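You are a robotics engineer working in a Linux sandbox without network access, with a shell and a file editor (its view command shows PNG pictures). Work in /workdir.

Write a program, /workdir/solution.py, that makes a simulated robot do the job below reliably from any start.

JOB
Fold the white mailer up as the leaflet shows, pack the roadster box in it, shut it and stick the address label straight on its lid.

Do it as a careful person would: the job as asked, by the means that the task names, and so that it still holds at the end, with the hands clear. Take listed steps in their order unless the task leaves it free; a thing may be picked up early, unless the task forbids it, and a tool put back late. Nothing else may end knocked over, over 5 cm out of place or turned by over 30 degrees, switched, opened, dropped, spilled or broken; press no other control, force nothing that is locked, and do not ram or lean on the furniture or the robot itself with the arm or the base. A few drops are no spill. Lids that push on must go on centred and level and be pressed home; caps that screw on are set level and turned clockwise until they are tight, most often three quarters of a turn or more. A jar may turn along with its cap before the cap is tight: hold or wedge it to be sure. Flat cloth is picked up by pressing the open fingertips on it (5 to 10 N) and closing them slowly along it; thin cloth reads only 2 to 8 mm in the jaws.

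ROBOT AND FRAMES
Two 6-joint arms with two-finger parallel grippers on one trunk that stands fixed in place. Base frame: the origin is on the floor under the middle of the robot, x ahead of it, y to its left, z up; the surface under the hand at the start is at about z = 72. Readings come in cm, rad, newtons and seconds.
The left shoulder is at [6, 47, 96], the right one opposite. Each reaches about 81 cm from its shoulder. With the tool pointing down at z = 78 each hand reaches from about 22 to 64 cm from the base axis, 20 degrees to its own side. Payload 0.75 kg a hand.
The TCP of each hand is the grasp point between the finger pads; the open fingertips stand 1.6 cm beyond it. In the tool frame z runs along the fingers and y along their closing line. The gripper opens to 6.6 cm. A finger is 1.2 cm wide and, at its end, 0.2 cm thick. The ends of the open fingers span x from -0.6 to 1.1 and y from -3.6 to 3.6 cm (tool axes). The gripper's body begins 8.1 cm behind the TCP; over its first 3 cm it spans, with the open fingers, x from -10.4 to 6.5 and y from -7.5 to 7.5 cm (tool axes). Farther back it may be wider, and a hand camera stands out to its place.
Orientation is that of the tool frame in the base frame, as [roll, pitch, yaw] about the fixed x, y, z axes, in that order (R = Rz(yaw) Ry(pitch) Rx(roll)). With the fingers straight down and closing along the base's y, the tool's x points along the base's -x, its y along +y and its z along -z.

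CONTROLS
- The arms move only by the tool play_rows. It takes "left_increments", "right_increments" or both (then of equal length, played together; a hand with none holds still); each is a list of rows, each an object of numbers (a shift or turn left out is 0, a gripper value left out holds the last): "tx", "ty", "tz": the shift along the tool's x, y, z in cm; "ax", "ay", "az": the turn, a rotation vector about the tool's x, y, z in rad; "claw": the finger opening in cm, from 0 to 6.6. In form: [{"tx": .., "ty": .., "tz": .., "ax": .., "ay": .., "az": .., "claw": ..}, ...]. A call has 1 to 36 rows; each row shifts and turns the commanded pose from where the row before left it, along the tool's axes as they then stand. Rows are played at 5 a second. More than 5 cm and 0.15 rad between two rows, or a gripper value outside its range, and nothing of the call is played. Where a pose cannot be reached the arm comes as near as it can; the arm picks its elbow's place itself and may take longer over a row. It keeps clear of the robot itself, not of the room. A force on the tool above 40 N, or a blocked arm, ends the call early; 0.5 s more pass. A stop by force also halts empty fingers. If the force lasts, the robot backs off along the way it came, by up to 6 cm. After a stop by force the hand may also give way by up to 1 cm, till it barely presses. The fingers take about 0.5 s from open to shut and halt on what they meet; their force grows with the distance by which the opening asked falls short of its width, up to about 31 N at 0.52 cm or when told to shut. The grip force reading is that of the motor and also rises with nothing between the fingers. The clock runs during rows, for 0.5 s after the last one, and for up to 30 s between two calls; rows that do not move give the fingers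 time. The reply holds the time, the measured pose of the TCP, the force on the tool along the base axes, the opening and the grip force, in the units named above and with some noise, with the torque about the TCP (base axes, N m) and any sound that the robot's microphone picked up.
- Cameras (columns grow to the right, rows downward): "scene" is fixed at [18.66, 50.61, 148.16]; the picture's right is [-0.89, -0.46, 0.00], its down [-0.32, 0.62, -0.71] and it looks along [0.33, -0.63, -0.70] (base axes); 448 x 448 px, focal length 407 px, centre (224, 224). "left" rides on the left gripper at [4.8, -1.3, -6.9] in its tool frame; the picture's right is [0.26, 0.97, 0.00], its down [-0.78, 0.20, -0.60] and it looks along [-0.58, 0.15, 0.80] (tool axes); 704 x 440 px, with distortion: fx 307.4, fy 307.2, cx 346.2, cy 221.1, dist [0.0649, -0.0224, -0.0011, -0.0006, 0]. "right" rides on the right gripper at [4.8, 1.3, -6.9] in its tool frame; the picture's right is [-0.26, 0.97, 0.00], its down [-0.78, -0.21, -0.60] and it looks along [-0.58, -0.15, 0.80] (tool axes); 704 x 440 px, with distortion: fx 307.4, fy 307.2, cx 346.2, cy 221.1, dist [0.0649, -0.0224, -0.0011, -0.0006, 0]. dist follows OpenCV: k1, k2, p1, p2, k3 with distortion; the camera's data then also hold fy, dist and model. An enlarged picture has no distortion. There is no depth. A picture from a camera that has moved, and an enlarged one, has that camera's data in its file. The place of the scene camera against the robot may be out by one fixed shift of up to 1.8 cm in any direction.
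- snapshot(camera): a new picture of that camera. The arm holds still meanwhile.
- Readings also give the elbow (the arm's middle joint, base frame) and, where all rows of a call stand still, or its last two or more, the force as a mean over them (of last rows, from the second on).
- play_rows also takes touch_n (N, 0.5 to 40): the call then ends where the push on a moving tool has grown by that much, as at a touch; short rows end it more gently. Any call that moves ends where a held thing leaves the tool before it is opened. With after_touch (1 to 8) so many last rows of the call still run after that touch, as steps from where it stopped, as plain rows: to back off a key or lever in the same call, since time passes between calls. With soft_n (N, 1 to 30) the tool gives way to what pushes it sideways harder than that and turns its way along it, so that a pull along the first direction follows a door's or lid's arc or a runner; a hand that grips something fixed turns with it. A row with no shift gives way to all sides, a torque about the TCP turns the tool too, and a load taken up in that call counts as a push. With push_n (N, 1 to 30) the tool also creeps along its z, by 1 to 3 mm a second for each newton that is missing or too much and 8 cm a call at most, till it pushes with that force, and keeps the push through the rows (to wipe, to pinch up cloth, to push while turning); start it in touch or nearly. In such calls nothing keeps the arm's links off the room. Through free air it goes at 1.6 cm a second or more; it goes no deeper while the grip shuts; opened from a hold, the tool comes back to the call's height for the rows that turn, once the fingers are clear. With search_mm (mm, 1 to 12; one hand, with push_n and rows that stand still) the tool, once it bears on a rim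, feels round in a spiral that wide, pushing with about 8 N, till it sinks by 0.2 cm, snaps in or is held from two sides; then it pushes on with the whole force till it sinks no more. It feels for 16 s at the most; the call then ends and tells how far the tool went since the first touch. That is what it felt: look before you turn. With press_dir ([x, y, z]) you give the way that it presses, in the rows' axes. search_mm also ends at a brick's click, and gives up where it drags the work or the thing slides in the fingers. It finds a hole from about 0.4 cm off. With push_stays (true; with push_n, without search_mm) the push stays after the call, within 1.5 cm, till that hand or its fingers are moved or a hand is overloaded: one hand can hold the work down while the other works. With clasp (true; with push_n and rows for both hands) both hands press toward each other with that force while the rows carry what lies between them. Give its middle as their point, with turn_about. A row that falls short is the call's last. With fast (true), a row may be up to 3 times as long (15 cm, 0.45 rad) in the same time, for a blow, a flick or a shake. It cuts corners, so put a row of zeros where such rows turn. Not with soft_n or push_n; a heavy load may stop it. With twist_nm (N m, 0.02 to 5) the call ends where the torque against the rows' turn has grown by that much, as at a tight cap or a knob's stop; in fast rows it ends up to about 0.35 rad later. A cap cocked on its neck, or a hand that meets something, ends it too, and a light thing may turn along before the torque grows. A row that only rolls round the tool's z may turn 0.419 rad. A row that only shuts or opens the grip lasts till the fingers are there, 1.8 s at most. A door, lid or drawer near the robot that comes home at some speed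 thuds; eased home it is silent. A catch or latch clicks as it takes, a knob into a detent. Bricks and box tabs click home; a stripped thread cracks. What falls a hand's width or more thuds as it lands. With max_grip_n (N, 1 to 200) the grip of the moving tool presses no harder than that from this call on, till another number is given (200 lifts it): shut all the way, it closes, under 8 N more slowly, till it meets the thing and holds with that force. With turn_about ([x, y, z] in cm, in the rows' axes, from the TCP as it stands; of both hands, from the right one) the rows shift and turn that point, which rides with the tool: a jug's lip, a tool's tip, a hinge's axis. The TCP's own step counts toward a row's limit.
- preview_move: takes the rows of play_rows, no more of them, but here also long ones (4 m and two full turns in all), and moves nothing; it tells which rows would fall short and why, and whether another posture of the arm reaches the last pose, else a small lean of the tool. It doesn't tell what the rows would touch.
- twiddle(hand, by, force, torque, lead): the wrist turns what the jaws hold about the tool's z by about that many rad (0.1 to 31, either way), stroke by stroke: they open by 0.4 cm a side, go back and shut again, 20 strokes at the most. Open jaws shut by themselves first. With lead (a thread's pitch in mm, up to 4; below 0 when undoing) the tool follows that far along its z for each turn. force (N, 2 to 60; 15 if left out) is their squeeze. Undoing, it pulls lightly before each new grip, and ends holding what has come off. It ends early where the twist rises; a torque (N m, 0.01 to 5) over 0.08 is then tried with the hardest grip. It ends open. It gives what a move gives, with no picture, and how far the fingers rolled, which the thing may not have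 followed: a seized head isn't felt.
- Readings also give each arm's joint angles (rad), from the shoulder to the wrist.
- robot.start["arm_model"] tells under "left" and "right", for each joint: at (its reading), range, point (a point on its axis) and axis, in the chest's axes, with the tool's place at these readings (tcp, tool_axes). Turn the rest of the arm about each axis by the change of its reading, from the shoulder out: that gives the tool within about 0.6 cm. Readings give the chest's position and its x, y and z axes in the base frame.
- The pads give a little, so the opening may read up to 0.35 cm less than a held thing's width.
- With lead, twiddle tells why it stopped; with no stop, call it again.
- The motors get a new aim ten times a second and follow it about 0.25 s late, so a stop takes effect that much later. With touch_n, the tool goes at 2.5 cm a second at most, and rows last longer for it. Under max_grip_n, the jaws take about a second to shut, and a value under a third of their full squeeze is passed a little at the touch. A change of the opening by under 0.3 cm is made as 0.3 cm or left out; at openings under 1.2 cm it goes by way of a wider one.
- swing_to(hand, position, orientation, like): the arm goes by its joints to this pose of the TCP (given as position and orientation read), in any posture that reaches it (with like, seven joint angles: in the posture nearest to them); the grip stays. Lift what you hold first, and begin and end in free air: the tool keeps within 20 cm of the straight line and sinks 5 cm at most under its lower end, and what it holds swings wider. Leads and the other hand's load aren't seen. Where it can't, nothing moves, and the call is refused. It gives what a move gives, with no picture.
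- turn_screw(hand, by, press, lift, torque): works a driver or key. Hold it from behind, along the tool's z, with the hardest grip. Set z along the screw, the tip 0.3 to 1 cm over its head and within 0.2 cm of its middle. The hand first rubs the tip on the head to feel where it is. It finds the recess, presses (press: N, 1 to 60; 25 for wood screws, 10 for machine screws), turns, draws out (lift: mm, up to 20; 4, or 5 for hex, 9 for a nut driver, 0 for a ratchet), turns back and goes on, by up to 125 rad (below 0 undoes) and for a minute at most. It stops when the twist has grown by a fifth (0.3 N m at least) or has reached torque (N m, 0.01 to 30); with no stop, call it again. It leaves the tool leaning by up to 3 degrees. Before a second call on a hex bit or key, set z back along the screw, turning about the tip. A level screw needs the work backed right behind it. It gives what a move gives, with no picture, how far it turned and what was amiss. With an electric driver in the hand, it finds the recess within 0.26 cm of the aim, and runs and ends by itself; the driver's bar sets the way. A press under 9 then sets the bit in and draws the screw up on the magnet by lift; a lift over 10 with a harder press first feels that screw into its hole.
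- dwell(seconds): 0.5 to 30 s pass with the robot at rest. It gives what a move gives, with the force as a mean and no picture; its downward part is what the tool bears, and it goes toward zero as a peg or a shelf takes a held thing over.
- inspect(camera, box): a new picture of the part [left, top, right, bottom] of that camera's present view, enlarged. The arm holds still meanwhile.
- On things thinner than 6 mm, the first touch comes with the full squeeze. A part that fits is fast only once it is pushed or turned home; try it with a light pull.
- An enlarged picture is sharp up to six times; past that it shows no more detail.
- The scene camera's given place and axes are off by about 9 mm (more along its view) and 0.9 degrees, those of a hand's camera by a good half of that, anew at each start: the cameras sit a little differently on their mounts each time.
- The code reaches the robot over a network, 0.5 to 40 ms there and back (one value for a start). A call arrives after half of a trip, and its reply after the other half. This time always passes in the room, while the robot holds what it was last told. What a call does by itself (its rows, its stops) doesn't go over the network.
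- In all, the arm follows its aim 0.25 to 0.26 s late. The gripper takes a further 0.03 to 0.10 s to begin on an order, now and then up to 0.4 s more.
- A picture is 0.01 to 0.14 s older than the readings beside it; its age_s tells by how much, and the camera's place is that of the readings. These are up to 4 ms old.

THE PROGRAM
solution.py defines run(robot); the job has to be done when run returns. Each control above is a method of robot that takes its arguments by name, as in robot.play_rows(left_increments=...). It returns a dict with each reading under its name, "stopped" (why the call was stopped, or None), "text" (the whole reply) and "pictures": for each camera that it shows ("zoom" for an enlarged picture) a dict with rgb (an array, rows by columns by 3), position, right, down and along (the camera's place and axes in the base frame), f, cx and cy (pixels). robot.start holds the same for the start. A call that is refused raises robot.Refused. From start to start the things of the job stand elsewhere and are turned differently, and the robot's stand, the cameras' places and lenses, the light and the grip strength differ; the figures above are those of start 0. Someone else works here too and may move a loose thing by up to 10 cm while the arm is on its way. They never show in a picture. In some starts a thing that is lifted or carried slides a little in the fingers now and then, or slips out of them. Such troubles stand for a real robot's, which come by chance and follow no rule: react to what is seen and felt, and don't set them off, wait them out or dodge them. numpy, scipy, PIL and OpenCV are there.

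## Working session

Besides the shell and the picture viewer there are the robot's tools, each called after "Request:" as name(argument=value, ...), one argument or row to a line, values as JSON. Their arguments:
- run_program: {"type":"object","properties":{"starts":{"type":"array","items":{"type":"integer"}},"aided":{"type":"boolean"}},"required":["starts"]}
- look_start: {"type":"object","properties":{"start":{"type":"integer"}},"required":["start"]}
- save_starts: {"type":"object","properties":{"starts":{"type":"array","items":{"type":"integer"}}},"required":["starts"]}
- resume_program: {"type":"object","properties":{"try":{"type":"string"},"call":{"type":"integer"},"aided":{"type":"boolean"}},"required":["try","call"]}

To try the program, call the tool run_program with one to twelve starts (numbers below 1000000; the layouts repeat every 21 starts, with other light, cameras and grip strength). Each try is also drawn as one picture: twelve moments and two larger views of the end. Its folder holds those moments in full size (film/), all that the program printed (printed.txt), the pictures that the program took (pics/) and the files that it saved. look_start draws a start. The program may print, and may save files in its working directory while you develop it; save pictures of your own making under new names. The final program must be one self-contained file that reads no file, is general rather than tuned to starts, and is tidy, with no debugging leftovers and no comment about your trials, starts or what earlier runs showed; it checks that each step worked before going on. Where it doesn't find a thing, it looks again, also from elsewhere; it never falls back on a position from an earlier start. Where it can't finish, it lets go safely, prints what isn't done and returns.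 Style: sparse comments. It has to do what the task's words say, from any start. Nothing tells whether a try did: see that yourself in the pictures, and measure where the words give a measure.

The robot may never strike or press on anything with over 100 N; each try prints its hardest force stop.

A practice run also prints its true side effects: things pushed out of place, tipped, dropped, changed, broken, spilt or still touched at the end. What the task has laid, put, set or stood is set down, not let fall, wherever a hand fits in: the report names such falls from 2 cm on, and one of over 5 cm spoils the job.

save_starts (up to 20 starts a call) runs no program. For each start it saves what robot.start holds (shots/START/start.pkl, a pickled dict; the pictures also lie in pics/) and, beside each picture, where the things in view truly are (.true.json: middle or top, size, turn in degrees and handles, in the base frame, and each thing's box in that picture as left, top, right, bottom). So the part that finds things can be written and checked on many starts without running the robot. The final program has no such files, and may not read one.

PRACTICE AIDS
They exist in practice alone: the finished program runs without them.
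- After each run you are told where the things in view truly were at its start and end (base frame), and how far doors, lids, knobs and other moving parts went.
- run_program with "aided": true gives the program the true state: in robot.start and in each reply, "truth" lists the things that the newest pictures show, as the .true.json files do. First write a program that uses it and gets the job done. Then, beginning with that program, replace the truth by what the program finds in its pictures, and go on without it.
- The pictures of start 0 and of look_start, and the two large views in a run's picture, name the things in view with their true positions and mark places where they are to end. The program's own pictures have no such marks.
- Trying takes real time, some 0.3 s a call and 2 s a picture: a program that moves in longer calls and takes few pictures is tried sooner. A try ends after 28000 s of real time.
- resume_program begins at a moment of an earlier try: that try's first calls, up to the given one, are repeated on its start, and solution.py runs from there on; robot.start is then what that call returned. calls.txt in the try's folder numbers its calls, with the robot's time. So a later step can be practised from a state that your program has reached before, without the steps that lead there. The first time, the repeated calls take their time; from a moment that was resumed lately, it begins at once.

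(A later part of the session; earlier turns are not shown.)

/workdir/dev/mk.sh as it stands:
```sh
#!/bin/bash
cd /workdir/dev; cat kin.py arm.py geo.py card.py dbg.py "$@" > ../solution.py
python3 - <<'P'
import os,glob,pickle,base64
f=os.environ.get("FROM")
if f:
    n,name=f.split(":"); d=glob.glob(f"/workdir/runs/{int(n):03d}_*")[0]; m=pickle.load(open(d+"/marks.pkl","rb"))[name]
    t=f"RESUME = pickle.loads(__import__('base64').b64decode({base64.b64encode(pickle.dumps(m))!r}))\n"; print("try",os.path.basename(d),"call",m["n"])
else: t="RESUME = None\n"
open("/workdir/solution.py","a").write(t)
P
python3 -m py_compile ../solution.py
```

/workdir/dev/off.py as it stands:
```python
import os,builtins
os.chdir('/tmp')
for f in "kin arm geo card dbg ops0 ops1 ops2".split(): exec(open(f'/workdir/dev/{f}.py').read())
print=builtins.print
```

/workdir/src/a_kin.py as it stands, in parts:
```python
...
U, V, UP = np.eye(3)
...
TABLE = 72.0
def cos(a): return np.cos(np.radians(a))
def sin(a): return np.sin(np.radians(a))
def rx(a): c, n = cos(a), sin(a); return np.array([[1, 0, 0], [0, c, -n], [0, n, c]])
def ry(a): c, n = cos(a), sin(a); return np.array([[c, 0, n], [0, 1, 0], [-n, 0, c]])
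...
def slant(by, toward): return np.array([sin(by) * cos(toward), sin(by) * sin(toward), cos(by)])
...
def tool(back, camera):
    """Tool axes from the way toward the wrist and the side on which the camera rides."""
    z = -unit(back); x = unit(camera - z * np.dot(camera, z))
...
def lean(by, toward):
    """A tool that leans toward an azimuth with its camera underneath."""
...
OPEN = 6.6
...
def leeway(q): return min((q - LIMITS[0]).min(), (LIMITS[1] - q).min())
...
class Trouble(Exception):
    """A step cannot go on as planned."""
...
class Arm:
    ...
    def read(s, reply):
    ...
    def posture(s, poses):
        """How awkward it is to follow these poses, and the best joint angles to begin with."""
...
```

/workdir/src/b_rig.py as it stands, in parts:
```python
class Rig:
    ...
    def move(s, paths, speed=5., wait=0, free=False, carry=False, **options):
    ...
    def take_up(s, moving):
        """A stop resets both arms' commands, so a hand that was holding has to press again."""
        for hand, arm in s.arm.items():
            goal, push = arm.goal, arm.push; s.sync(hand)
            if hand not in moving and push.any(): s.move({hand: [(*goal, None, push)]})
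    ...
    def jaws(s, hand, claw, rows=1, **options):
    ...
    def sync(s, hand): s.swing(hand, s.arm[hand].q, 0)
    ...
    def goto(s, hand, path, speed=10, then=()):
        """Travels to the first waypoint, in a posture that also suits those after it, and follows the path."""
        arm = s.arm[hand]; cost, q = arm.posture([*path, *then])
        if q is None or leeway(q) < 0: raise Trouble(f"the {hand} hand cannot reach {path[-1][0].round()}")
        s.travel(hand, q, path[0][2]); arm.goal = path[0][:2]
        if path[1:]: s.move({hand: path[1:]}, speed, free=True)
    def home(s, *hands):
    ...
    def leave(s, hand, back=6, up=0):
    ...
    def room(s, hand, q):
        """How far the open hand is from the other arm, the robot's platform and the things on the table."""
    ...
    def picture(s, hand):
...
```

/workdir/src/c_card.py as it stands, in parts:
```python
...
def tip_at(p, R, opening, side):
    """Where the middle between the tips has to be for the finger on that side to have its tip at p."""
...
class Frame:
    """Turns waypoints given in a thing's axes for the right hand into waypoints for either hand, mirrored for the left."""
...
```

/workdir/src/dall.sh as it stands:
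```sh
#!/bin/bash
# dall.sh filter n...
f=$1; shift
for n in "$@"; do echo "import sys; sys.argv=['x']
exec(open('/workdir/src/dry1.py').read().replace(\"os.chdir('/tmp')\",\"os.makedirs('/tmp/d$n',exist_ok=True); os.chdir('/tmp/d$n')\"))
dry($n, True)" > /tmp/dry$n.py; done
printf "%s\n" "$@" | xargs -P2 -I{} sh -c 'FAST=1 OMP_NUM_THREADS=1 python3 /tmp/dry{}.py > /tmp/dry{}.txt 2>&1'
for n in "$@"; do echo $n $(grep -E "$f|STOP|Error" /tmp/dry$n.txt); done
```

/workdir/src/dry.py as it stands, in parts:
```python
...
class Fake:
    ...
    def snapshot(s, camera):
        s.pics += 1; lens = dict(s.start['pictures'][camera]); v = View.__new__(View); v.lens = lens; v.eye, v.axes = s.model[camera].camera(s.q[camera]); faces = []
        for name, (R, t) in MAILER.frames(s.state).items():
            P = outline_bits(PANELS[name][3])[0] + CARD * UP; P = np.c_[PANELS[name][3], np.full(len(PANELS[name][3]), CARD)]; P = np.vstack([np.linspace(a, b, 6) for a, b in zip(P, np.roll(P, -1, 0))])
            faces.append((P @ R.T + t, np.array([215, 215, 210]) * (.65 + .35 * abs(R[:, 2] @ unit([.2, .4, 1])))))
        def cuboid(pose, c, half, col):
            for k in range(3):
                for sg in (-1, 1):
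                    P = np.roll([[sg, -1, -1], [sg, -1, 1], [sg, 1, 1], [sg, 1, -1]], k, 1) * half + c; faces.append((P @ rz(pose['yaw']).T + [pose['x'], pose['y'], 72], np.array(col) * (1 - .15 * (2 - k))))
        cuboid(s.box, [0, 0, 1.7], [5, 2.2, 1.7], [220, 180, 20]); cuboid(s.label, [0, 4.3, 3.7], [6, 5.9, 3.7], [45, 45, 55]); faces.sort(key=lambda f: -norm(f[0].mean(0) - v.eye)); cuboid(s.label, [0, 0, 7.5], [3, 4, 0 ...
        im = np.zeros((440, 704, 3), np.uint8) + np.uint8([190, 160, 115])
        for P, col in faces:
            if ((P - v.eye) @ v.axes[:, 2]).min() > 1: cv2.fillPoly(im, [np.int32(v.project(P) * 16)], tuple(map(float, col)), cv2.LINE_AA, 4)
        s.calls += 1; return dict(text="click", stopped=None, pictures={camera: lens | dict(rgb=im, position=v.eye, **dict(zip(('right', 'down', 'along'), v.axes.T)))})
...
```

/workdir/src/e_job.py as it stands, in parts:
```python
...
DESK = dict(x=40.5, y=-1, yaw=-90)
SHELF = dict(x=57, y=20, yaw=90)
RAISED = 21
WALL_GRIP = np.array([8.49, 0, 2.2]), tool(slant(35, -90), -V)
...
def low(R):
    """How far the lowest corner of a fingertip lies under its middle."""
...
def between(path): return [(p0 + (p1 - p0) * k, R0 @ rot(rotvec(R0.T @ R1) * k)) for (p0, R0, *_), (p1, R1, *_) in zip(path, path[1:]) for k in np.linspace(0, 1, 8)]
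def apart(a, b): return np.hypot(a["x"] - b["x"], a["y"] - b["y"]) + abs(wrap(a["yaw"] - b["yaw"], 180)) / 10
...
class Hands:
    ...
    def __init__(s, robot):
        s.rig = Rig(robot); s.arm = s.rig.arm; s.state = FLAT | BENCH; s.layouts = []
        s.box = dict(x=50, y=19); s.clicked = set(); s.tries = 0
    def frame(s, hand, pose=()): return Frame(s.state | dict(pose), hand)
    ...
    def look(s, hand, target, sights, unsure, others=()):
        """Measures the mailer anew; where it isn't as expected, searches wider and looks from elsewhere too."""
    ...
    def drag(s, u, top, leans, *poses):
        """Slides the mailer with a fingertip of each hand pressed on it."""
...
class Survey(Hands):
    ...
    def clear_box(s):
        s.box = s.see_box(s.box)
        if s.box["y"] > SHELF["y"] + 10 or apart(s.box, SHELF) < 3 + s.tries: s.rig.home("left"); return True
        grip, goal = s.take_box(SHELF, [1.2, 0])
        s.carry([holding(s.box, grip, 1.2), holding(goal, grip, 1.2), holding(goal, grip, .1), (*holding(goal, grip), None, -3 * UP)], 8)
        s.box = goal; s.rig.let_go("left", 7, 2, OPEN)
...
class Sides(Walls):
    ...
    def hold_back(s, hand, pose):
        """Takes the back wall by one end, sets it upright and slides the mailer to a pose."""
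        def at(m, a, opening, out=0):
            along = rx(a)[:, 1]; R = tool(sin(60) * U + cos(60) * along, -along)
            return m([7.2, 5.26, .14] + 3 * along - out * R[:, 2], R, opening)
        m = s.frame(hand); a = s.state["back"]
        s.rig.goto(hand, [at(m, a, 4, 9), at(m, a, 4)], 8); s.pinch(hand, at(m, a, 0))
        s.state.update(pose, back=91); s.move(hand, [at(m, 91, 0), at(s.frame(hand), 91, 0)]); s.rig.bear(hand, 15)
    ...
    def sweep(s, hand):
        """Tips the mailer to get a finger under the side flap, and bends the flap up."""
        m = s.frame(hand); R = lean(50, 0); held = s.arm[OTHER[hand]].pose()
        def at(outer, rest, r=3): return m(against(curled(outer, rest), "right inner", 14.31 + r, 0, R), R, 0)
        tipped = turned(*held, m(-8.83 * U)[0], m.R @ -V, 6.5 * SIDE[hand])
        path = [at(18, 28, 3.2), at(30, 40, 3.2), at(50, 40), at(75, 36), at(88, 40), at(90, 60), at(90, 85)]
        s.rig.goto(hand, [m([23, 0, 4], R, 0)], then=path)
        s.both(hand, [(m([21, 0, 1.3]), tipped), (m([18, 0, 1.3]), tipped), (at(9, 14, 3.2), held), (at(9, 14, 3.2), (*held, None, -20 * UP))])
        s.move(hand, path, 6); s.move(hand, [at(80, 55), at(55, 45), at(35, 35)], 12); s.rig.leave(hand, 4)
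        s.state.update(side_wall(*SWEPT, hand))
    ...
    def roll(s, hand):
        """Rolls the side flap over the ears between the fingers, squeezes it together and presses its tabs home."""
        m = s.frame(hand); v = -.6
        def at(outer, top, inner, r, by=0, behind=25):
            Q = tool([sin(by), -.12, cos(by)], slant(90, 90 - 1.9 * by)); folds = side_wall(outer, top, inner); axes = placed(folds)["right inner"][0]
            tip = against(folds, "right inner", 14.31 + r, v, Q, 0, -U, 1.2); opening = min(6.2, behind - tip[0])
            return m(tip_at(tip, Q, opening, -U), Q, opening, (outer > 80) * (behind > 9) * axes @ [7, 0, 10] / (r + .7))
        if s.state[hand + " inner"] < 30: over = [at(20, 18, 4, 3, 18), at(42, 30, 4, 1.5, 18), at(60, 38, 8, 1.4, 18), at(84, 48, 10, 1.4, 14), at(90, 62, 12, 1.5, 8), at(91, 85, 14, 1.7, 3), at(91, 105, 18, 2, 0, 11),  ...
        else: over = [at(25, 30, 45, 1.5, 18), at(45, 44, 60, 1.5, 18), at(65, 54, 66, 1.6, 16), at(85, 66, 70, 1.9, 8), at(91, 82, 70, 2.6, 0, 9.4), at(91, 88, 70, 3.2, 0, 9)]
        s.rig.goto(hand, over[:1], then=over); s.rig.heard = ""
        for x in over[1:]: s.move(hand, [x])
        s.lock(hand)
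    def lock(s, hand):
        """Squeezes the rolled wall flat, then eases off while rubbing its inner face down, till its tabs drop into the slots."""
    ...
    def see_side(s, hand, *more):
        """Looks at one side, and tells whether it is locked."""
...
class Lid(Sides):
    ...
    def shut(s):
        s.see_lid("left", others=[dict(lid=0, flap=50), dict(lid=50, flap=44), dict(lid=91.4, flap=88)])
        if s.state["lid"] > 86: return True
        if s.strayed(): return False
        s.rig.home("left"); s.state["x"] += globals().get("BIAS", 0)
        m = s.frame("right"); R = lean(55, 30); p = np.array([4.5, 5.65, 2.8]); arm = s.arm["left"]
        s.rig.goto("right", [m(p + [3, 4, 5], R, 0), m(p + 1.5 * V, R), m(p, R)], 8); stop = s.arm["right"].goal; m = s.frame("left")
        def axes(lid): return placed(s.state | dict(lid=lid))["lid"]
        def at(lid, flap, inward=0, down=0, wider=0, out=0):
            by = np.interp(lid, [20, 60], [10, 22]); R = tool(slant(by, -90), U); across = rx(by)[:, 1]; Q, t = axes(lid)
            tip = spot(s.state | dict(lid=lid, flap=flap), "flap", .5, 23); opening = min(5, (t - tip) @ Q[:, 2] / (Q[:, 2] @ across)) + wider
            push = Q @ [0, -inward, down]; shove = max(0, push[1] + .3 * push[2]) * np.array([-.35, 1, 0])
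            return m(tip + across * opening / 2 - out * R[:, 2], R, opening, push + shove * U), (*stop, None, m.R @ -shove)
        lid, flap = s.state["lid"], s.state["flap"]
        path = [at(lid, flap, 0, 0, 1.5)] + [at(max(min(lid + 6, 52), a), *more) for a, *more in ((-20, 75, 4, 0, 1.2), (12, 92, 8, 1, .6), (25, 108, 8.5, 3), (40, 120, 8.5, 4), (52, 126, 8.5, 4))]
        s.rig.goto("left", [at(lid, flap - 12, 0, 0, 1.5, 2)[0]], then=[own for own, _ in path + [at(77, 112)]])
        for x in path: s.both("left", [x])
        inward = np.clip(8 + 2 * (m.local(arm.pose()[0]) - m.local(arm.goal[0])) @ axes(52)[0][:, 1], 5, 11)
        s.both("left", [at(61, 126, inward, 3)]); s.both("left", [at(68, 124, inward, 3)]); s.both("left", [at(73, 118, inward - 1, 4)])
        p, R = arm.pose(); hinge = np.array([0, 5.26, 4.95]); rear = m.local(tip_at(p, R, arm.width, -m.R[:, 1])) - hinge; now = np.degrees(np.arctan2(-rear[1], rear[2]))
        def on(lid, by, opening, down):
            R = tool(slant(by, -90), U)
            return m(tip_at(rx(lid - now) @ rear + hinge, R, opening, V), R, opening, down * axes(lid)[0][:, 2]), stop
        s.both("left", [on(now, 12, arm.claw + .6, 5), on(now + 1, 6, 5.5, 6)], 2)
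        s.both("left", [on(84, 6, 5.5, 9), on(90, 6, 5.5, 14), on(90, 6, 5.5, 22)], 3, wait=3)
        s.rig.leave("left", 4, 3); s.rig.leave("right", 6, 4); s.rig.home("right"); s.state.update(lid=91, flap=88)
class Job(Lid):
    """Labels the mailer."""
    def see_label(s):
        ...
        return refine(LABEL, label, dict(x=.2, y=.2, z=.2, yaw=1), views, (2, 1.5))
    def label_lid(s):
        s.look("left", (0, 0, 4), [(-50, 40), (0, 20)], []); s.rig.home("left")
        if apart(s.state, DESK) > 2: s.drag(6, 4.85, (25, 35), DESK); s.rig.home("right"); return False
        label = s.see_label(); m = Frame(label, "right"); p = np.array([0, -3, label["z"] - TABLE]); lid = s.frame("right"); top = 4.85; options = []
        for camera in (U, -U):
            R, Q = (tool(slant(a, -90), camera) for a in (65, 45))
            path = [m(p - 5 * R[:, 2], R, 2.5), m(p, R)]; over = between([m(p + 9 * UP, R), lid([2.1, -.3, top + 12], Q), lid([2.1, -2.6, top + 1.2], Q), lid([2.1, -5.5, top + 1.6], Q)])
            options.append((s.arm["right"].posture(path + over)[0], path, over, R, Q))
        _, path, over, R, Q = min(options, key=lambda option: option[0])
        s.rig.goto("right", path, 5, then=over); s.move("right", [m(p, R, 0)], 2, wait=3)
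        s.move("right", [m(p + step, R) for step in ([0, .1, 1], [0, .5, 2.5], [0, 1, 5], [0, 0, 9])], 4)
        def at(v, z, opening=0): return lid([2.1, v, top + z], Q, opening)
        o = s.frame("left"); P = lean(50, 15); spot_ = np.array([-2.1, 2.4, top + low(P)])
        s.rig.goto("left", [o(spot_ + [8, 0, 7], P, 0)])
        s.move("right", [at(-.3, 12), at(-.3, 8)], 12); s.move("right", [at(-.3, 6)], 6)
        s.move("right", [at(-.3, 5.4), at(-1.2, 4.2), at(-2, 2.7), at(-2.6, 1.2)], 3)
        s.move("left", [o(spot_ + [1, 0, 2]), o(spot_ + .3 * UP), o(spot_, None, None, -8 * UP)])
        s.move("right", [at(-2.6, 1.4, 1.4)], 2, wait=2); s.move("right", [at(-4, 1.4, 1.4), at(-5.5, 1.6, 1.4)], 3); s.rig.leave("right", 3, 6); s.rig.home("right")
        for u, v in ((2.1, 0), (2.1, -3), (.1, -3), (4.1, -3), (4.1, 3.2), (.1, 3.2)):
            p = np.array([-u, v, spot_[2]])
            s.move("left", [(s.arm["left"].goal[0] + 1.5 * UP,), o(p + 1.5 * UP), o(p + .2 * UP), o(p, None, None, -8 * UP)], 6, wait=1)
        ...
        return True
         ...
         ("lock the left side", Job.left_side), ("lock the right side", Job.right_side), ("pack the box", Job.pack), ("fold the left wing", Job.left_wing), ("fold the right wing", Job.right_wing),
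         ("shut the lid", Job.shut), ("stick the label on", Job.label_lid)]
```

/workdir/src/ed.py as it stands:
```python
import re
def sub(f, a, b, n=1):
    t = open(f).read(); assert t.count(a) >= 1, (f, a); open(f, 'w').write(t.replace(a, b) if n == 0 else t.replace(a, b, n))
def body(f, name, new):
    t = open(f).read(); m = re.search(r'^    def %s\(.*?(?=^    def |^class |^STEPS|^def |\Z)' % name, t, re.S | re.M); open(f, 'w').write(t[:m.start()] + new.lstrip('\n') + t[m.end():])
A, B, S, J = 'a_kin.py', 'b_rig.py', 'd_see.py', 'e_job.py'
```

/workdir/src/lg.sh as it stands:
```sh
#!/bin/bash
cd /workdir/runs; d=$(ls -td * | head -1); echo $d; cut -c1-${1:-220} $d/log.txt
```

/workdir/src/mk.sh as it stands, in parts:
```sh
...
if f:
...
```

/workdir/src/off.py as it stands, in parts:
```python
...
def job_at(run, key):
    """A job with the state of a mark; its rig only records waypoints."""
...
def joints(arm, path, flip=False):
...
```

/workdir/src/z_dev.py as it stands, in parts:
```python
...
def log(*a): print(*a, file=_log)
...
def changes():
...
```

View /workdir/v/a.png

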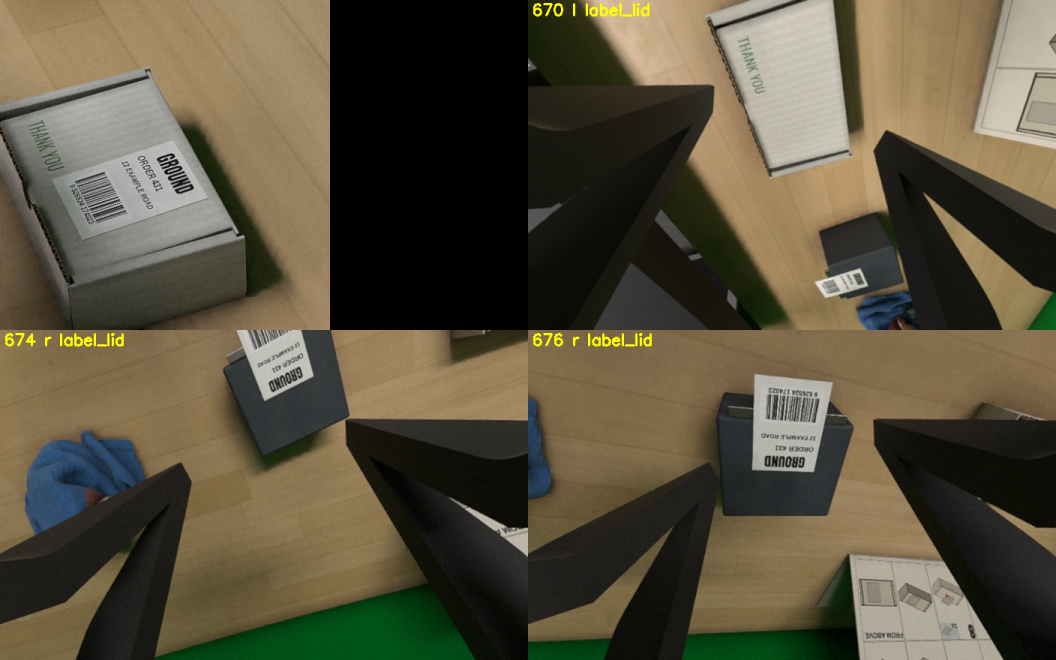

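```bash
cd /workdir/src; python3 - <<'E'
exec(open('ed.py').read())
body(J, 'label_lid', '''
    def see_shut(s):
        view = s.look("left", (0, 0, 4), [(-50, 40), (0, 15)], []); s.rig.home("left")
        return view
    def to_desk(s):
        s.see_shut()
        if apart(s.state, DESK) < 2 + s.tries / 2: return True
        s.drag(6, TOP, (25, 35), DESK); s.rig.home("right")
    def peel(s):
        """Pinches the label's free end and lifts it off; the hand is swivelled about its closing line where the arm needs room."""
        label = s.see_label(); lid = s.frame("right"); options = []
        def at(R, *step): return Frame(label, "right")(np.array([0, -3, label["z"] - TABLE]) + step, R)[:2]
        for camera, swivel in ((-1, 0), (1, 0), (1, -50), (1, -60), (-1, -25)):
            R, Q = (tool(slant(by, -90), camera * U) @ ry(swivel) for by in (65, 45)); path = [(*at(R, *-4 * R[:, 2]), 2.5), at(R, 0, 0, 0)]
            then = between([at(R, 0, 0, 9), lid([ASIDE, -.3, TOP + 12], Q), lid([ASIDE, -2.6, TOP + 1.2], Q), lid([ASIDE, -5.5, TOP + 1.6], Q)])
            options.append((s.arm["right"].posture(path + then)[0] + abs(swivel) / 25, path, then, R, Q))
        _, path, then, R, Q = min(options, key=lambda option: option[0])
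        s.rig.goto("right", path[:1], then=path + then); s.rig.picture("right")
        s.move("right", path[1:], 5, free=True); s.move("right", [(*path[1], 0)], 2, wait=3); s.label_grip = Q
        s.move("right", [at(R, *step) for step in ([0, .1, 1], [0, .5, 2.5], [0, 1, 5], [0, 0, 9])], 4)
        s.rig.picture("right")
        return True
    def stick(s):
        """Lays the label down far end first, pins it with the other hand, lets go and presses it all over."""
        s.see_shut(); m, o = s.frame("right"), s.frame("left"); R = lean(50, 20); top = TOP + low(R)
        if s.label_grip is None: return True
        def at(v, z, opening=0): return m([ASIDE, v, TOP + z], s.label_grip, opening)
        def dab(u, v): return [o([-ASIDE - u, v, top + z], R, 0, -force * UP) for z, force in ((1.5, 0), (.2, 0), (0, 8))]
        s.rig.goto("left", [o([8 - ASIDE, 2.4, top + 7], R, 0)], then=dab(0, 2.4))
        s.move("right", [at(-.3, 12), at(-.3, 8)], 12); s.move("right", [at(-.3, 6)], 6)
        s.move("right", [at(-.3, 5.4), at(-1.2, 4.2), at(-2, 2.7), at(-2.6, 1.2)], 3); s.move("left", dab(0, 2.4))
        s.move("right", [at(-2.6, 1.4, 1.4)], 2, wait=2); s.move("right", [at(-4, 1.4, 1.4), at(-5.5, 1.6, 1.4)], 3); s.label_grip = None
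        s.rig.leave("right", 3, 6); s.rig.home("right")
        for place in ((0, 0), (0, -3), (-2, -3), (2, -3), (2, 3.2), (-2, 3.2)): s.move("left", [(s.arm["left"].goal[0] + 1.5 * UP,), *dab(*place)], 6, wait=1)
        s.rig.leave("left", 8, 4)
''')
sub(J, '("shut the lid", Job.shut), ("stick the label on", Job.label_lid)]', '("shut the lid", Job.shut), ("move the parcel within reach", Job.to_desk), ("peel the label off", Job.peel), ("stick the label on", Job.stick)]')
sub(J, 'RAISED = 21', 'RAISED, TOP, ASIDE = 21, 4.85, 2.1')
sub(J, 's.clicked = set(); ', 's.clicked = set(); s.label_grip = None; ')
sub(J, """        for hand, arm in s.arm.items():
            with suppress(Trouble): s.rig.sync(hand); s.rig.jaws(""", """        hands = s.arm if s.label_grip is None else {"left": s.arm["left"]}
        for hand, arm in hands.items():
            with suppress(Trouble): s.rig.sync(hand); s.rig.jaws(""")
sub(J, """        for hand, arm in s.arm.items():
            for back, up in""", """        for hand, arm in hands.items():
            for back, up in""")
sub(J, 's.rig.home("left"); s.state["x"] += globals().get("BIAS", 0)', 's.rig.home("left")')
sub(J, """        view = s.look("left", (0, 0, 4), [(-50, 40), (0, 15)], []); s.rig.home("left")
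        return view
""", """        s.look("left", (0, 0, 4), [(-50, 40), (0, 15)], []); s.rig.home("left")
""")
E
./mk.sh; time ./dall.sh '^[a-z_]*:.*{.*:' 0 4 6 7 9 12 | sed 's/calls [0-9]* pics [0-9]* t [0-9]*//g' | cut -c1-900
```

```text
0 back_wall:  {'arms': (1.0, 'pry_ear'), 'l:box': (0.4, 'overfold')} left_side:  {'l:bodyz': (0.9, 'sweep'), 'l:card': (0.7, 'sweep'), 'l:swingcard': (1.7, 'roll'), 'r:bodyz': (0.5, 'sweep'), 'r:card': (0.8, 'sweep')} right_side:  {'arms': (1.1, 'roll'), 'r:bodyz': (0.9, 'sweep'), 'r:card': (0.3, 'sweep')} pack:  {'l:card': (0.6, 'pack')} right_wing:  {'l:stand': (0.4, 'right_wing')} shut:  {'l:card': (0.8, 'shut'), 'l:swingcard': (1.8, 'shut'), 'r:swingcard': (2.3, 'shut')} stick:  {'l:box': (1.9, 'stick'), 'l:card': (1.0, 'stick')} ["STOPPED snapshot:47 < call:1091 KeyError('scene')"]
4 lay_out:  {'r:feeder': (1.7, 'drag')} back_wall:  {'arms': (1.0, 'pry_ear'), 'l:box': (0.4, 'overfold')} left_side:  {'l:bodyz': (0.9, 'sweep'), 'l:card': (0.7, 'sweep'), 'l:swingcard': (1.7, 'roll'), 'r:bodyz': (0.5, 'sweep'), 'r:card': (0.8, 'sweep')} right_side:  {'arms': (1.1, 'roll'), 'r:bodyz': (0.9, 'sweep'), 'r:card': (0.3, 'sweep')} pack:  {'l:card': (0.6, 'pack')} right_wing:  {'l:stand': (0.4, 'right_wing')} shut:  {'l:card': (0.8, 'shut'), 'l:swingcard': (1.8, 'shut'), 'r:swingcard': (2.3, 'shut')} stick:  {'l:box': (1.9, 'stick'), 'l:card': (1.0, 'stick')} ["STOPPED snapshot:47 < call:1091 KeyError('scene')"]
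6 back_wall:  {'arms': (1.0, 'pry_ear'), 'l:box': (0.5, 'overfold')} left_side:  {'l:bodyz': (0.9, 'sweep'), 'l:card': (0.7, 'sweep'), 'l:swingcard': (1.7, 'roll'), 'r:bodyz': (0.5, 'sweep'), 'r:card': (0.8, 'sweep')} right_side:  {'arms': (1.1, 'roll'), 'r:bodyz': (0.9, 'sweep'), 'r:card': (0.3, 'sweep')} pack:  {'l:card': (0.6, 'pack')} right_wing:  {'l:stand': (0.4, 'right_wing')} shut:  {'l:card': (0.8, 'shut'), 'l:swingcard': (1.8, 'shut'), 'r:swingcard': (2.3, 'shut')} stick:  {'arms': (1.0, 'stick'), 'l:box': (1.9, 'stick'), 'l:card': (1.0, 'stick')} ["STOPPED snapshot:47 < call:1091 KeyError('scene')"]
7 back_wall:  {'arms': (1.0, 'pry_ear'), 'l:box': (0.4, 'overfold')} left_side:  {'l:bodyz': (0.9, 'sweep'), 'l:card': (0.7, 'sweep'), 'l:swingcard': (1.7, 'roll'), 'r:bodyz': (0.5, 'sweep'), 'r:feeder': (0.0, 'hold_back'), 'r:card': (0.8, 'sweep')} right_side:  {'arms': (1.1, 'roll'), 'r:bodyz': (0.9, 'sweep'), 'r:feeder': (0.0, 'sweep'), 'r:card': (0.3, 'sweep')} pack:  {'l:card': (0.5, 'pack')} right_wing:  {'l:stand': (0.4, 'right_wing')} shut:  {'l:card': (0.8, 'shut'), 'l:swingcard': (1.8, 'shut'), 'r:swingcard': (2.3, 'shut')} peel:  {'r:feeder': (1.8, 'peel')} stick:  {'l:box': (1.9, 'stick'), 'l:card': (1.0, 'stick')} ["STOPPED snapshot:47 < call:1091 KeyError('scene')"]
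9 back_wall:  {'arms': (1.0, 'pry_ear'), 'l:box': (0.4, 'overfold')} left_side:  {'l:bodyz': (0.9, 'sweep'), 'l:card': (0.7, 'sweep'), 'l:swingcard': (1.7, 'roll'), 'r:bodyz': (0.5, 'sweep'), 'r:card': (0.8, 'sweep')} right_side:  {'arms': (1.1, 'roll'), 'r:bodyz': (0.9, 'sweep'), 'r:card': (0.3, 'sweep')} pack:  {'l:card': (0.6, 'pack')} right_wing:  {'l:stand': (0.4, 'right_wing')} shut:  {'l:card': (0.8, 'shut'), 'l:swingcard': (1.8, 'shut'), 'r:swingcard': (2.3, 'shut')} stick:  {'l:box': (1.9, 'stick'), 'l:card': (1.0, 'stick')} ["STOPPED snapshot:47 < call:1091 KeyError('scene')"]
12 back_wall:  {'arms': (1.0, 'pry_ear'), 'l:box': (0.4, 'overfold')} left_side:  {'l:bodyz': (0.9, 'sweep'), 'l:card': (0.7, 'sweep'), 'l:swingcard': (1.7, 'roll'), 'r:bodyz': (0.5, 'sweep'), 'r:card': (0.8, 'sweep')} right_side:  {'arms': (1.1, 'roll'), 'r:bodyz': (0.9, 'sweep'), 'r:card': (0.3, 'sweep')} pack:  {'l:card': (0.6, 'pack')} right_wing:  {'l:stand': (0.4, 'right_wing')} shut:  {'l:card': (0.8, 'shut'), 'l:swingcard': (1.8, 'shut'), 'r:swingcard': (2.3, 'shut')} peel:  {'r:feeder': (1.9, 'peel')} stick:  {'l:box': (1.9, 'stick'), 'l:card': (1.0, 'stick')} ["STOPPED snapshot:47 < call:1091 KeyError('scene')"]
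real	2m0.474s
user	3m49.734s
sys	0m6.161s
```

```bash
cd /workdir/src; python3 - <<'E'
exec(open('ed.py').read())
sub(J, "[m([23, 0, 4], R, 0)], then=path)", "[m([20.4, 0, 5], R, 0)], then=path)")
sub(J, "(m([21, 0, 1.3]), tipped)", "(m([20.4, 0, 1.3]), tipped)")
sub(J, """        def at(m, a, opening, out=0):
            along = rx(a)[:, 1]; R = tool(sin(60) * U + cos(60) * along, -along)
            return m([7.2, 5.26, .14] + 3 * along - out * R[:, 2], R, opening)""", """        def at(m, a, opening, out=0, up=0):
            along = rx(a)[:, 1]; R = tool(sin(60) * U + cos(60) * along, -along)
            return m([7.2, 5.26, .14 + up] + 3 * along - out * R[:, 2], R, opening)""")
sub(J, "[at(m, a, 4, 9), at(m, a, 4)]", "[at(m, a, 4, 7, 2.5), at(m, a, 4, 5.5), at(m, a, 4)]")
sub(J, "R = lean(50, 20); top", "R = lean(47, 30); top")
sub('dry.py', "s.pics += 1; lens", "camera = camera.replace('scene', 'left'); s.pics += 1; lens")
E
cat > x5.py <<'E'
_lock = Job.lock
def spring(s):
    global STROKES
    keep = STROKES; STROKES = ()
    try: s.roll("left")
    except Trouble as e: log("sprung", e, changes())
    STROKES = keep; s.see_side("left", "front", "lid"); s.roll("left"); log("END", changes())
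E
FROM=130_3:roll_left DO='spring(s)' SHOTS=0 RETRY=0 TRACE=roll,lock ./mk.sh x5.py
```

```text
try 130_start3 call 354
```

Request:
resume_program(
  try="130_start3",
  call=354,
  aided=true,
)

```text
start 3: the program ran to its end; ended at 591 s after 38 calls; force stops 1, the hardest at 40 N; side effects: parcel back is still touched; parcel left side is still touched; parcel left roll is still touched; parcel left inner is still touched; parcel right dust is still touched; picture: runs/133_start3/film.png
truly, at the start (base frame, cm): white mailer middle [37.0, -5.6, 72.1], turned -107.0 degrees; roadster box middle [53.1, 20.5, 73.7], turned -110.0 degrees; white mailer inside top [37.4, -5.7, 72.3], turned -107.0 degrees; address label middle [51.1, -35.5, 79.5], turned -67.0 degrees; white mailer left wall top middle [41.1, 7.8, 72.1], turned to 0.0 degrees (shut 90.0, open 0.0); white mailer left inner wall middle [41.9, 10.3, 72.1], turned to 0.0 degrees (shut 90.0, open 0.0); white mailer left outer wall middle [40.3, 5.1, 72.1], turned to -0.0 degrees (shut 90.0, open 0.0); white mailer left front ear middle [33.0, 6.9, 72.1], turned to -0.0 degrees (shut 90.0, open 0.0); white mailer left back ear middle [47.3, 2.4, 72.1], turned to 0.0 degrees (shut 90.0, open 0.0); white mailer front wall middle [29.7, -3.4, 72.1], turned to 0.0 degrees (shut 90.0, open 0.0); white mailer left lid wing middle [54.3, -1.1, 72.1], turned to 0.0 degrees (shut 90.0, open 0.0); white mailer back wall middle [44.3, -7.9, 72.1], turned to -0.0 degrees (shut 90.0, open 0.0); white mailer right back ear middle [41.0, -18.1, 72.1], turned to 0.0 degrees (shut 90.0, open 0.0); white mailer right wall top middle [32.9, -19.0, 72.1], turned to 0.0 degrees (shut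 90.0, open 0.0); white mailer right outer wall middle [33.7, -16.4, 72.1], turned to -0.0 degrees (shut 90.0, open 0.0); white mailer right inner wall middle [32.1, -21.5, 72.1], turned to 0.0 degrees (shut 90.0, open 0.0)
truly, at the end (base frame, cm): white mailer middle [34.4, 3.1, 72.1], turned -89.0 degrees; roadster box middle [56.4, 21.2, 73.7], turned -90.0 degrees; white mailer inside top [34.8, 3.1, 72.3], turned -89.0 degrees; address label middle [51.1, -35.5, 79.5], turned -67.0 degrees; white mailer left wall top middle [34.3, 12.8, 77.2], turned to 21.7 degrees (shut 90.0, open 0.0); white mailer left inner wall middle [34.3, 10.5, 76.7], turned to 99.3 degrees (shut 90.0, open 0.0); white mailer right back ear middle [39.8, -7.6, 74.4], turned to -1.1 degrees (shut 90.0, open 0.0); white mailer left outer wall middle [34.3, 12.4, 74.5], turned to 78.5 degrees (shut 90.0, open 0.0); white mailer left front ear middle [31.1, 10.4, 74.3], turned to 120.4 degrees (shut 90.0, open 0.0); white mailer left back ear middle [37.2, 11.6, 74.3], turned to 89.0 degrees (shut 90.0, open 0.0); white mailer right lid wing middle [40.7, -6.3, 82.1], turned to 5.4 degrees (shut 90.0, open 0.0); white mailer right outer wall middle [34.6, -8.2, 72.2], turned to 0.9 degrees (shut 90.0, open 0.0); white mailer left lid wing middle [40.6, 12.5, 82.0], turned to 0.1 degrees (shut 90.0, open 0.0); white mailer back wall middle [39.6, 3.1, 74.6], turned to 91.9 degrees (shut 90.0, open 0.0); white mailer right wall top middle [34.6, -10.9, 72.2], turned to 1.2 degrees (shut 90.0, open 0.0); white mailer lid middle [40.7, 3.1, 81.9], turned to -14.8 degrees (shut 90.0, open 0.0)
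truly, parts that move: white mailer left wall top turns from 90 (shut) to 0 (open) degrees: 0 at the start, 0 to 98 on the way, 21.7 at the end; white mailer left inner wall turns from 90 (shut) to 0 (open) degrees: 0 at the start, 0 to 104.5 on the way, 99.3 at the end; white mailer left outer wall turns from 90 (shut) to 0 (open) degrees: -0 at the start, -0 to 90.5 on the way, 78.5 at the end; white mailer left front ear turns from 90 (shut) to 0 (open) degrees: -0 at the start, -0 to 124.2 on the way, 120.4 at the end; white mailer left back ear turns from 90 (shut) to 0 (open) degrees: 0 at the start, 0 to 90 on the way, 89 at the end; white mailer front wall turns from 90 (shut) to 0 (open) degrees: 0 at the start, 0 to 88.1 on the way, 86.2 at the end; white mailer left lid wing turns from 90 (shut) to 0 (open) degrees: 0 at the start, 0 to 0.1 on the way, 0.1 at the end; white mailer back wall turns from 90 (shut) to 0 (open) degrees: -0 at the start, -0 to 92.2 on the way, 91.9 at the end
```

```bash
cd /workdir/src; ./lg.sh 170
```

```text
133_start3
     359 roll l [16.5 -2.3 4.3] e[-0. -0.1 0.1] w6.2 x=34.9 y=3.1 yaw=-90 F=88 B=92 lid=-15 LFE=83 LBE=88 LO=46 LT=30 LI=1 RFE=-20 RBE=-1 RW=4 RO=1 RT=1 
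     360 roll l [13.7 -2.2 5.6] e[-0. 0. 0.1] w6.2 LFE=85 LO=62 LT=32 
     361 roll l [10.3 -2.2 5.8] e[-0.4 -0.2 0. ] w6.2 LFE=89 LBE=90 LO=89 LT=37 
     362 roll l [9.6 -1.6 5.3] e[-0.2 -0.2 -0.1] w6.2 LO=90 LT=62 LI=7 
     363 roll l [9.3 -1. 4.8] e[-0.2 -0.1 0.1] w6.2 LT=66 LI=35 
     364 roll l [8.5 -0.7 3.9] e[-0.1 -0.1 0.1] w4.7 LO=87 LT=92 LI=37 RW=4 
     365 roll l [7.8 -0.7 3. ] e[-0. -0.1 -0.1] w3.2 F=86 LO=88 LT=98 LI=48 
     366 roll l [7.3 -0.6 2.5] e[-0.4 0. 0.2] w2.5 LI=51 
     367 lock l [7.4 -0.5 1.8] e[-0.7 0.1 0.4] w1.9 | r [7.6 5.1 2.8] e[0.2 -0. 0. ] w0.2 LT=88 LI=75 <88.6 88.0 sum 251.8>
  ! 368 stopped in row 3 (left hand): the held thing left the tool
     371 lock l [7.7 -0.4 2. ] e[-0.7 0.2 0.5] w1.3 | r [7.7 5.2 2.8] e[0.3 0.1 0. ] w0.2 y=2.8 LO=89 LT=71 LI=104 <89.4 71.0 sum 264.4>
     371 lock l [7.7 -0.4 2. ] e[-0.7 0.2 0.5] w1.3 | r [7.7 5.2 2.8] e[0.3 0.1 0. ] w0.2  <89.4 71.0 sum 264.4>
     372 lock l [7.8 -0.7 1.4] e[-0.1 -0.1 -0.1] w2.4 | r [7.7 5.2 2.8] e[0.3 0.1 0. ] w0.2 RW=5 <89.4 70.4 sum 264.1>
     373 lock l [8.5 -0.5 8.2] e[0. 0.1 0.2] w3.5 | r [7.7 5.2 2.8] e[0.3 0.1 0. ] w0.2 yaw=-89 LFE=86 LBE=88 LO=64 LT=53 LI=64 <64.0 53.2 sum 181.2>
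sprung the left wall did not click home 
  fit 382 r2.4 0.45 x=34.8+0.13 y=2.7+0.20 yaw=-89-1.1 LFE=86-6 LBE=88-5 LO=64-12 RW=5-4 | F=86 lid=-16 LO=52 LT=52 LI=60
     387 roll l [13.5 -2.3 4.1] e[0. -0.1 -0.1] w6.2 LFE=83 LO=50 LI=60 
     388 roll l [11.5 -2.2 4.2] e[0. -0.1 -0.1] w6.2 LO=55 LT=57 
     389 roll l [9.9 -1.3 4.2] e[-0.2 0.1 0.5] w6.2 LFE=124 LO=74 LT=58 
  ! 390 stops so far: 1, the hardest at 40 N stopped in row 5 (left hand): the force on the tool passed its limit at 40 N (the readings are from after the stop)
     390 roll l [8.1 -0.5 4.7] e[-1.9 0.9 1. ] w2.8 LFE=120 LO=79 LT=21 LI=100 
STOPPED move:209 < move:1166 < move:650 < roll:897 < g:1153 < spring:1229 < <module>:1 Trouble('stopped in row 5 (left hand): the force on the tool passed its limit at 40
     l tip [ 8.14 -0.47  4.66] err [-1.89  0.93  1.  ] w 2.83
     r tip [7.21 5.16 2.82] err [0.39 0.08 0.01] w 0.18
```

```bash
cd /workdir/src; python3 - <<'E'
exec(open('ed.py').read())
t = open(J).read(); a = t.index("        else: over = [at(25, 30, 45"); b = t.index("        s.lock(hand)")
t = t[:a] + """        else: over = [prop(14, 6, OPEN), prop(13.5, 3.4, OPEN), prop(11, 4, OPEN), prop(9.1, 3.9, OPEN), prop(9.1, 3.9, 3.8), at(91, 82, 52, 2.4, 0, 9.2), at(91, 90, 62, 3, 0, 9)]
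        s.rig.goto(hand, over[:1], then=over); s.rig.heard = ""
        for waypoint in over[1:]: s.move(hand, [waypoint])
""" + t[b:]
open(J, 'w').write(t)
sub(J, """        if s.state[hand + " inner"] < 30: over""", """        def prop(u, z, opening):
            Q = tool([.55, -.12, 1], V)
            return m(tip_at([u, v, z], Q, opening, U), Q, opening)
        if s.state[hand + " inner"] < 30: over""")
E
FROM=130_3:roll_left DO='spring(s)' SHOTS=0 RETRY=0 TRACE=roll,lock ./mk.sh x5.py
```

```text
try 130_start3 call 354
```

Request:
resume_program(
  try="130_start3",
  call=354,
  aided=true,
)

```text
start 3: the program ran to its end; ended at 592 s after 37 calls; force stops 0; side effects: parcel back is still touched; parcel left side is still touched; parcel right dust is still touched; picture: runs/134_start3/film.png
truly, at the start (base frame, cm): white mailer middle [37.0, -5.6, 72.1], turned -107.0 degrees; roadster box middle [53.1, 20.5, 73.7], turned -110.0 degrees; white mailer inside top [37.4, -5.7, 72.3], turned -107.0 degrees; address label middle [51.1, -35.5, 79.5], turned -67.0 degrees; white mailer left wall top middle [41.1, 7.8, 72.1], turned to 0.0 degrees (shut 90.0, open 0.0); white mailer left inner wall middle [41.9, 10.3, 72.1], turned to 0.0 degrees (shut 90.0, open 0.0); white mailer left outer wall middle [40.3, 5.1, 72.1], turned to -0.0 degrees (shut 90.0, open 0.0); white mailer left front ear middle [33.0, 6.9, 72.1], turned to -0.0 degrees (shut 90.0, open 0.0); white mailer left back ear middle [47.3, 2.4, 72.1], turned to 0.0 degrees (shut 90.0, open 0.0); white mailer front wall middle [29.7, -3.4, 72.1], turned to 0.0 degrees (shut 90.0, open 0.0); white mailer left lid wing middle [54.3, -1.1, 72.1], turned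 to 0.0 degrees (shut 90.0, open 0.0); white mailer back wall middle [44.3, -7.9, 72.1], turned to -0.0 degrees (shut 90.0, open 0.0); white mailer right back ear middle [41.0, -18.1, 72.1], turned to 0.0 degrees (shut 90.0, open 0.0); white mailer right wall top middle [32.9, -19.0, 72.1], turned to 0.0 degrees (shut 90.0, open 0.0); white mailer right outer wall middle [33.7, -16.4, 72.1], turned to -0.0 degrees (shut 90.0, open 0.0); white mailer right inner wall middle [32.1, -21.5, 72.1], turned to 0.0 degrees (shut 90.0, open 0.0)
truly, at the end (base frame, cm): white mailer middle [34.4, 2.9, 72.2], turned -88.0 degrees; roadster box middle [56.4, 21.2, 73.7], turned -90.0 degrees; white mailer inside top [34.8, 2.9, 72.3], turned -88.0 degrees; address label middle [51.1, -35.5, 79.5], turned -67.0 degrees; white mailer left wall top middle [34.1, 12.6, 77.1], turned to 53.2 degrees (shut 90.0, open 0.0); white mailer left inner wall middle [34.2, 10.0, 76.9], turned to 60.1 degrees (shut 90.0, open 0.0); white mailer right back ear middle [39.9, -7.7, 74.4], turned to -1.1 degrees (shut 90.0, open 0.0); white mailer left outer wall middle [34.1, 12.3, 74.5], turned to 77.6 degrees (shut 90.0, open 0.0); white mailer left front ear middle [31.0, 11.4, 74.6], turned to 87.4 degrees (shut 90.0, open 0.0); white mailer left back ear middle [37.1, 11.5, 74.4], turned to 88.9 degrees (shut 90.0, open 0.0); white mailer right lid wing middle [40.7, -6.3, 82.1], turned to 5.5 degrees (shut 90.0, open 0.0); white mailer right outer wall middle [34.7, -8.3, 72.2], turned to 0.9 degrees (shut 90.0, open 0.0); white mailer left lid wing middle [40.4, 12.5, 82.0], turned to 0.1 degrees (shut 90.0, open 0.0); white mailer back wall middle [39.6, 3.1, 74.6], turned to 91.6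 degrees (shut 90.0, open 0.0); white mailer right wall top middle [34.7, -11.0, 72.2], turned to 1.2 degrees (shut 90.0, open 0.0); white mailer lid middle [40.6, 3.1, 81.9], turned to -14.2 degrees (shut 90.0, open 0.0)
truly, parts that move: white mailer left wall top turns from 90 (shut) to 0 (open) degrees: 0 at the start, 0 to 98.2 on the way, 53.2 at the end; white mailer left inner wall turns from 90 (shut) to 0 (open) degrees: 0 at the start, 0 to 103.6 on the way, 60.1 at the end; white mailer left outer wall turns from 90 (shut) to 0 (open) degrees: -0 at the start, -0 to 90.5 on the way, 77.6 at the end; white mailer left front ear turns from 90 (shut) to 0 (open) degrees: -0 at the start, -0 to 90.1 on the way, 87.4 at the end; white mailer left back ear turns from 90 (shut) to 0 (open) degrees: 0 at the start, 0 to 90 on the way, 88.9 at the end; white mailer front wall turns from 90 (shut) to 0 (open) degrees: 0 at the start, 0 to 88.1 on the way, 85.1 at the end; white mailer left lid wing turns from 90 (shut) to 0 (open) degrees: 0 at the start, 0 to 0.1 on the way, 0.1 at the end; white mailer back wall turns from 90 (shut) to 0 (open) degrees: -0 at the start, -0 to 92.1 on the way, 91.6 at the end
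```

```bash
cd /workdir/src; ./lg.sh 170 | sed -n '/^sprung/,$p' | sed 's/| r \[[^w]*w0.2//'
```

```text
sprung the left wall did not click home 
  fit 382 r2.4 0.45 x=34.8+0.12 y=2.8+0.14 yaw=-89-1.1 LFE=89-10 LBE=88-5 LO=89-37 LT=71-22 RW=5-4 | F=87 lid=-15 LO=52 LT=49 LI=63
     386 roll l [10.6 -0.7 4.9] e[-0.1 -0.1 -0.1] w6.6 LFE=83 LBE=88 LO=50 LT=54 LI=60 
     387 roll l [8.2 -0.6 5.5] e[0.1 -0. -0.1] w6.6 LFE=84 LO=59 
     388 roll l [6.2 -0.6 5.4] e[-0.1 -0. -0.1] w6.6 x=34.7 F=85 LFE=88 LBE=89 LO=84 
     389 roll l [7.5 -0.6 4.5] e[0.1 0. -0.4] w3.9 y=2.5 yaw=-88 lid=-14 LFE=88 LO=79 RW=6 
     389 roll l [7.5 -0.6 4.5] e[0.1 0. -0.4] w3.9  
STOPPED lead:184 < move:193 < move:1169 < move:650 < roll:900 < g:1156 < spring:1232 < <module>:1 Trouble('the left hand cannot reach [34. 11. 76.]')
     l tip [ 7.54 -0.56  4.46] err [ 0.11  0.04 -0.35] w 3.85
     r tip [7.3  5.23 2.8 ] err [ 0.44  0.15 -0.02] w 0.18
```

```bash
cd /workdir/src; cat > /tmp/a.py <<'E'
exec(open('off.py').read())
s = job_at('130_start7', 'roll_left'); v = -.6
for hand, pose in (('left', dict(x=35.5, y=4, yaw=-93)), ('left', dict(x=34.8, y=3, yaw=-89)), ('right', dict(x=35.5, y=6, yaw=-86))):
    m = Frame(pose, hand); P = [m([8.3, v, 2], tool([0, -.12, 1], V))]
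    for by, az in ((18, 56), (29, 90), (29, 75), (29, 60)): P.append(m([8, v, 5], tool([sin(by), -.12, cos(by)], slant(90, az))))
    print(hand); print(joints(s.arm[hand], P))
E
python3 /tmp/a.py
```

```text
left
[[ 0.91  0.62  1.74 -0.06  0.69 -2.21]
 [ 0.8   0.48  1.94  0.43  0.43 -2.13]
 [ 0.73  0.47  2.05  1.1   0.35 -3.39]
 [ 0.73  0.47  2.05  1.1   0.35 -3.15]
 [ 0.73  0.47  2.04  1.09  0.35 -2.92]]
left
[[ 0.95  0.63  1.73 -0.07  0.7  -2.09]
 [ 0.86  0.47  1.95  0.35  0.4  -1.95]
 [ 0.79  0.45  2.07  1.13  0.28 -3.3 ]
 [ 0.79  0.45  2.07  1.12  0.28 -3.06]
 [ 0.79  0.45  2.07  1.12  0.28 -2.83]]
right
[[ 0.99  0.83  1.29 -0.05  1.03 -2.17]
 [ 0.91  0.66  1.57  0.26  0.69 -1.88]
 [ 0.85  0.62  1.72  0.73  0.5  -2.9 ]
 [ 0.85  0.62  1.72  0.72  0.5  -2.67]
 [ 0.85  0.62  1.71  0.72  0.5  -2.44]]
```

```bash
cd /workdir/src; python3 - <<'E'
exec(open('ed.py').read())
sub(J, "Q = tool([.55, -.12, 1], V)", "Q = tool([.38, -.12, 1], slant(90, 60))")
sub(J, "[prop(14, 6, OPEN), prop(13.5, 3.4, OPEN), prop(11, 4, OPEN), prop(9.1, 3.9, OPEN), prop(9.1, 3.9, 3.8),", "[prop(13.7, 7, OPEN), prop(13.2, 3.6, OPEN), prop(11, 4.1, OPEN), prop(8.9, 4.1, OPEN), prop(8.9, 4, 4),")
sub(B, """        if q is None or leeway(q) < 0: raise Trouble(f"the {hand} hand cannot reach {path""", """        if q is None or leeway(q) < 0 or cost > 60: raise Trouble(f"the {hand} hand cannot reach {path""")
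E
FROM=130_3:roll_left DO='spring(s)' SHOTS=0 RETRY=0 TRACE=roll,lock ./mk.sh x5.py
```

```text
try 130_start3 call 354
```

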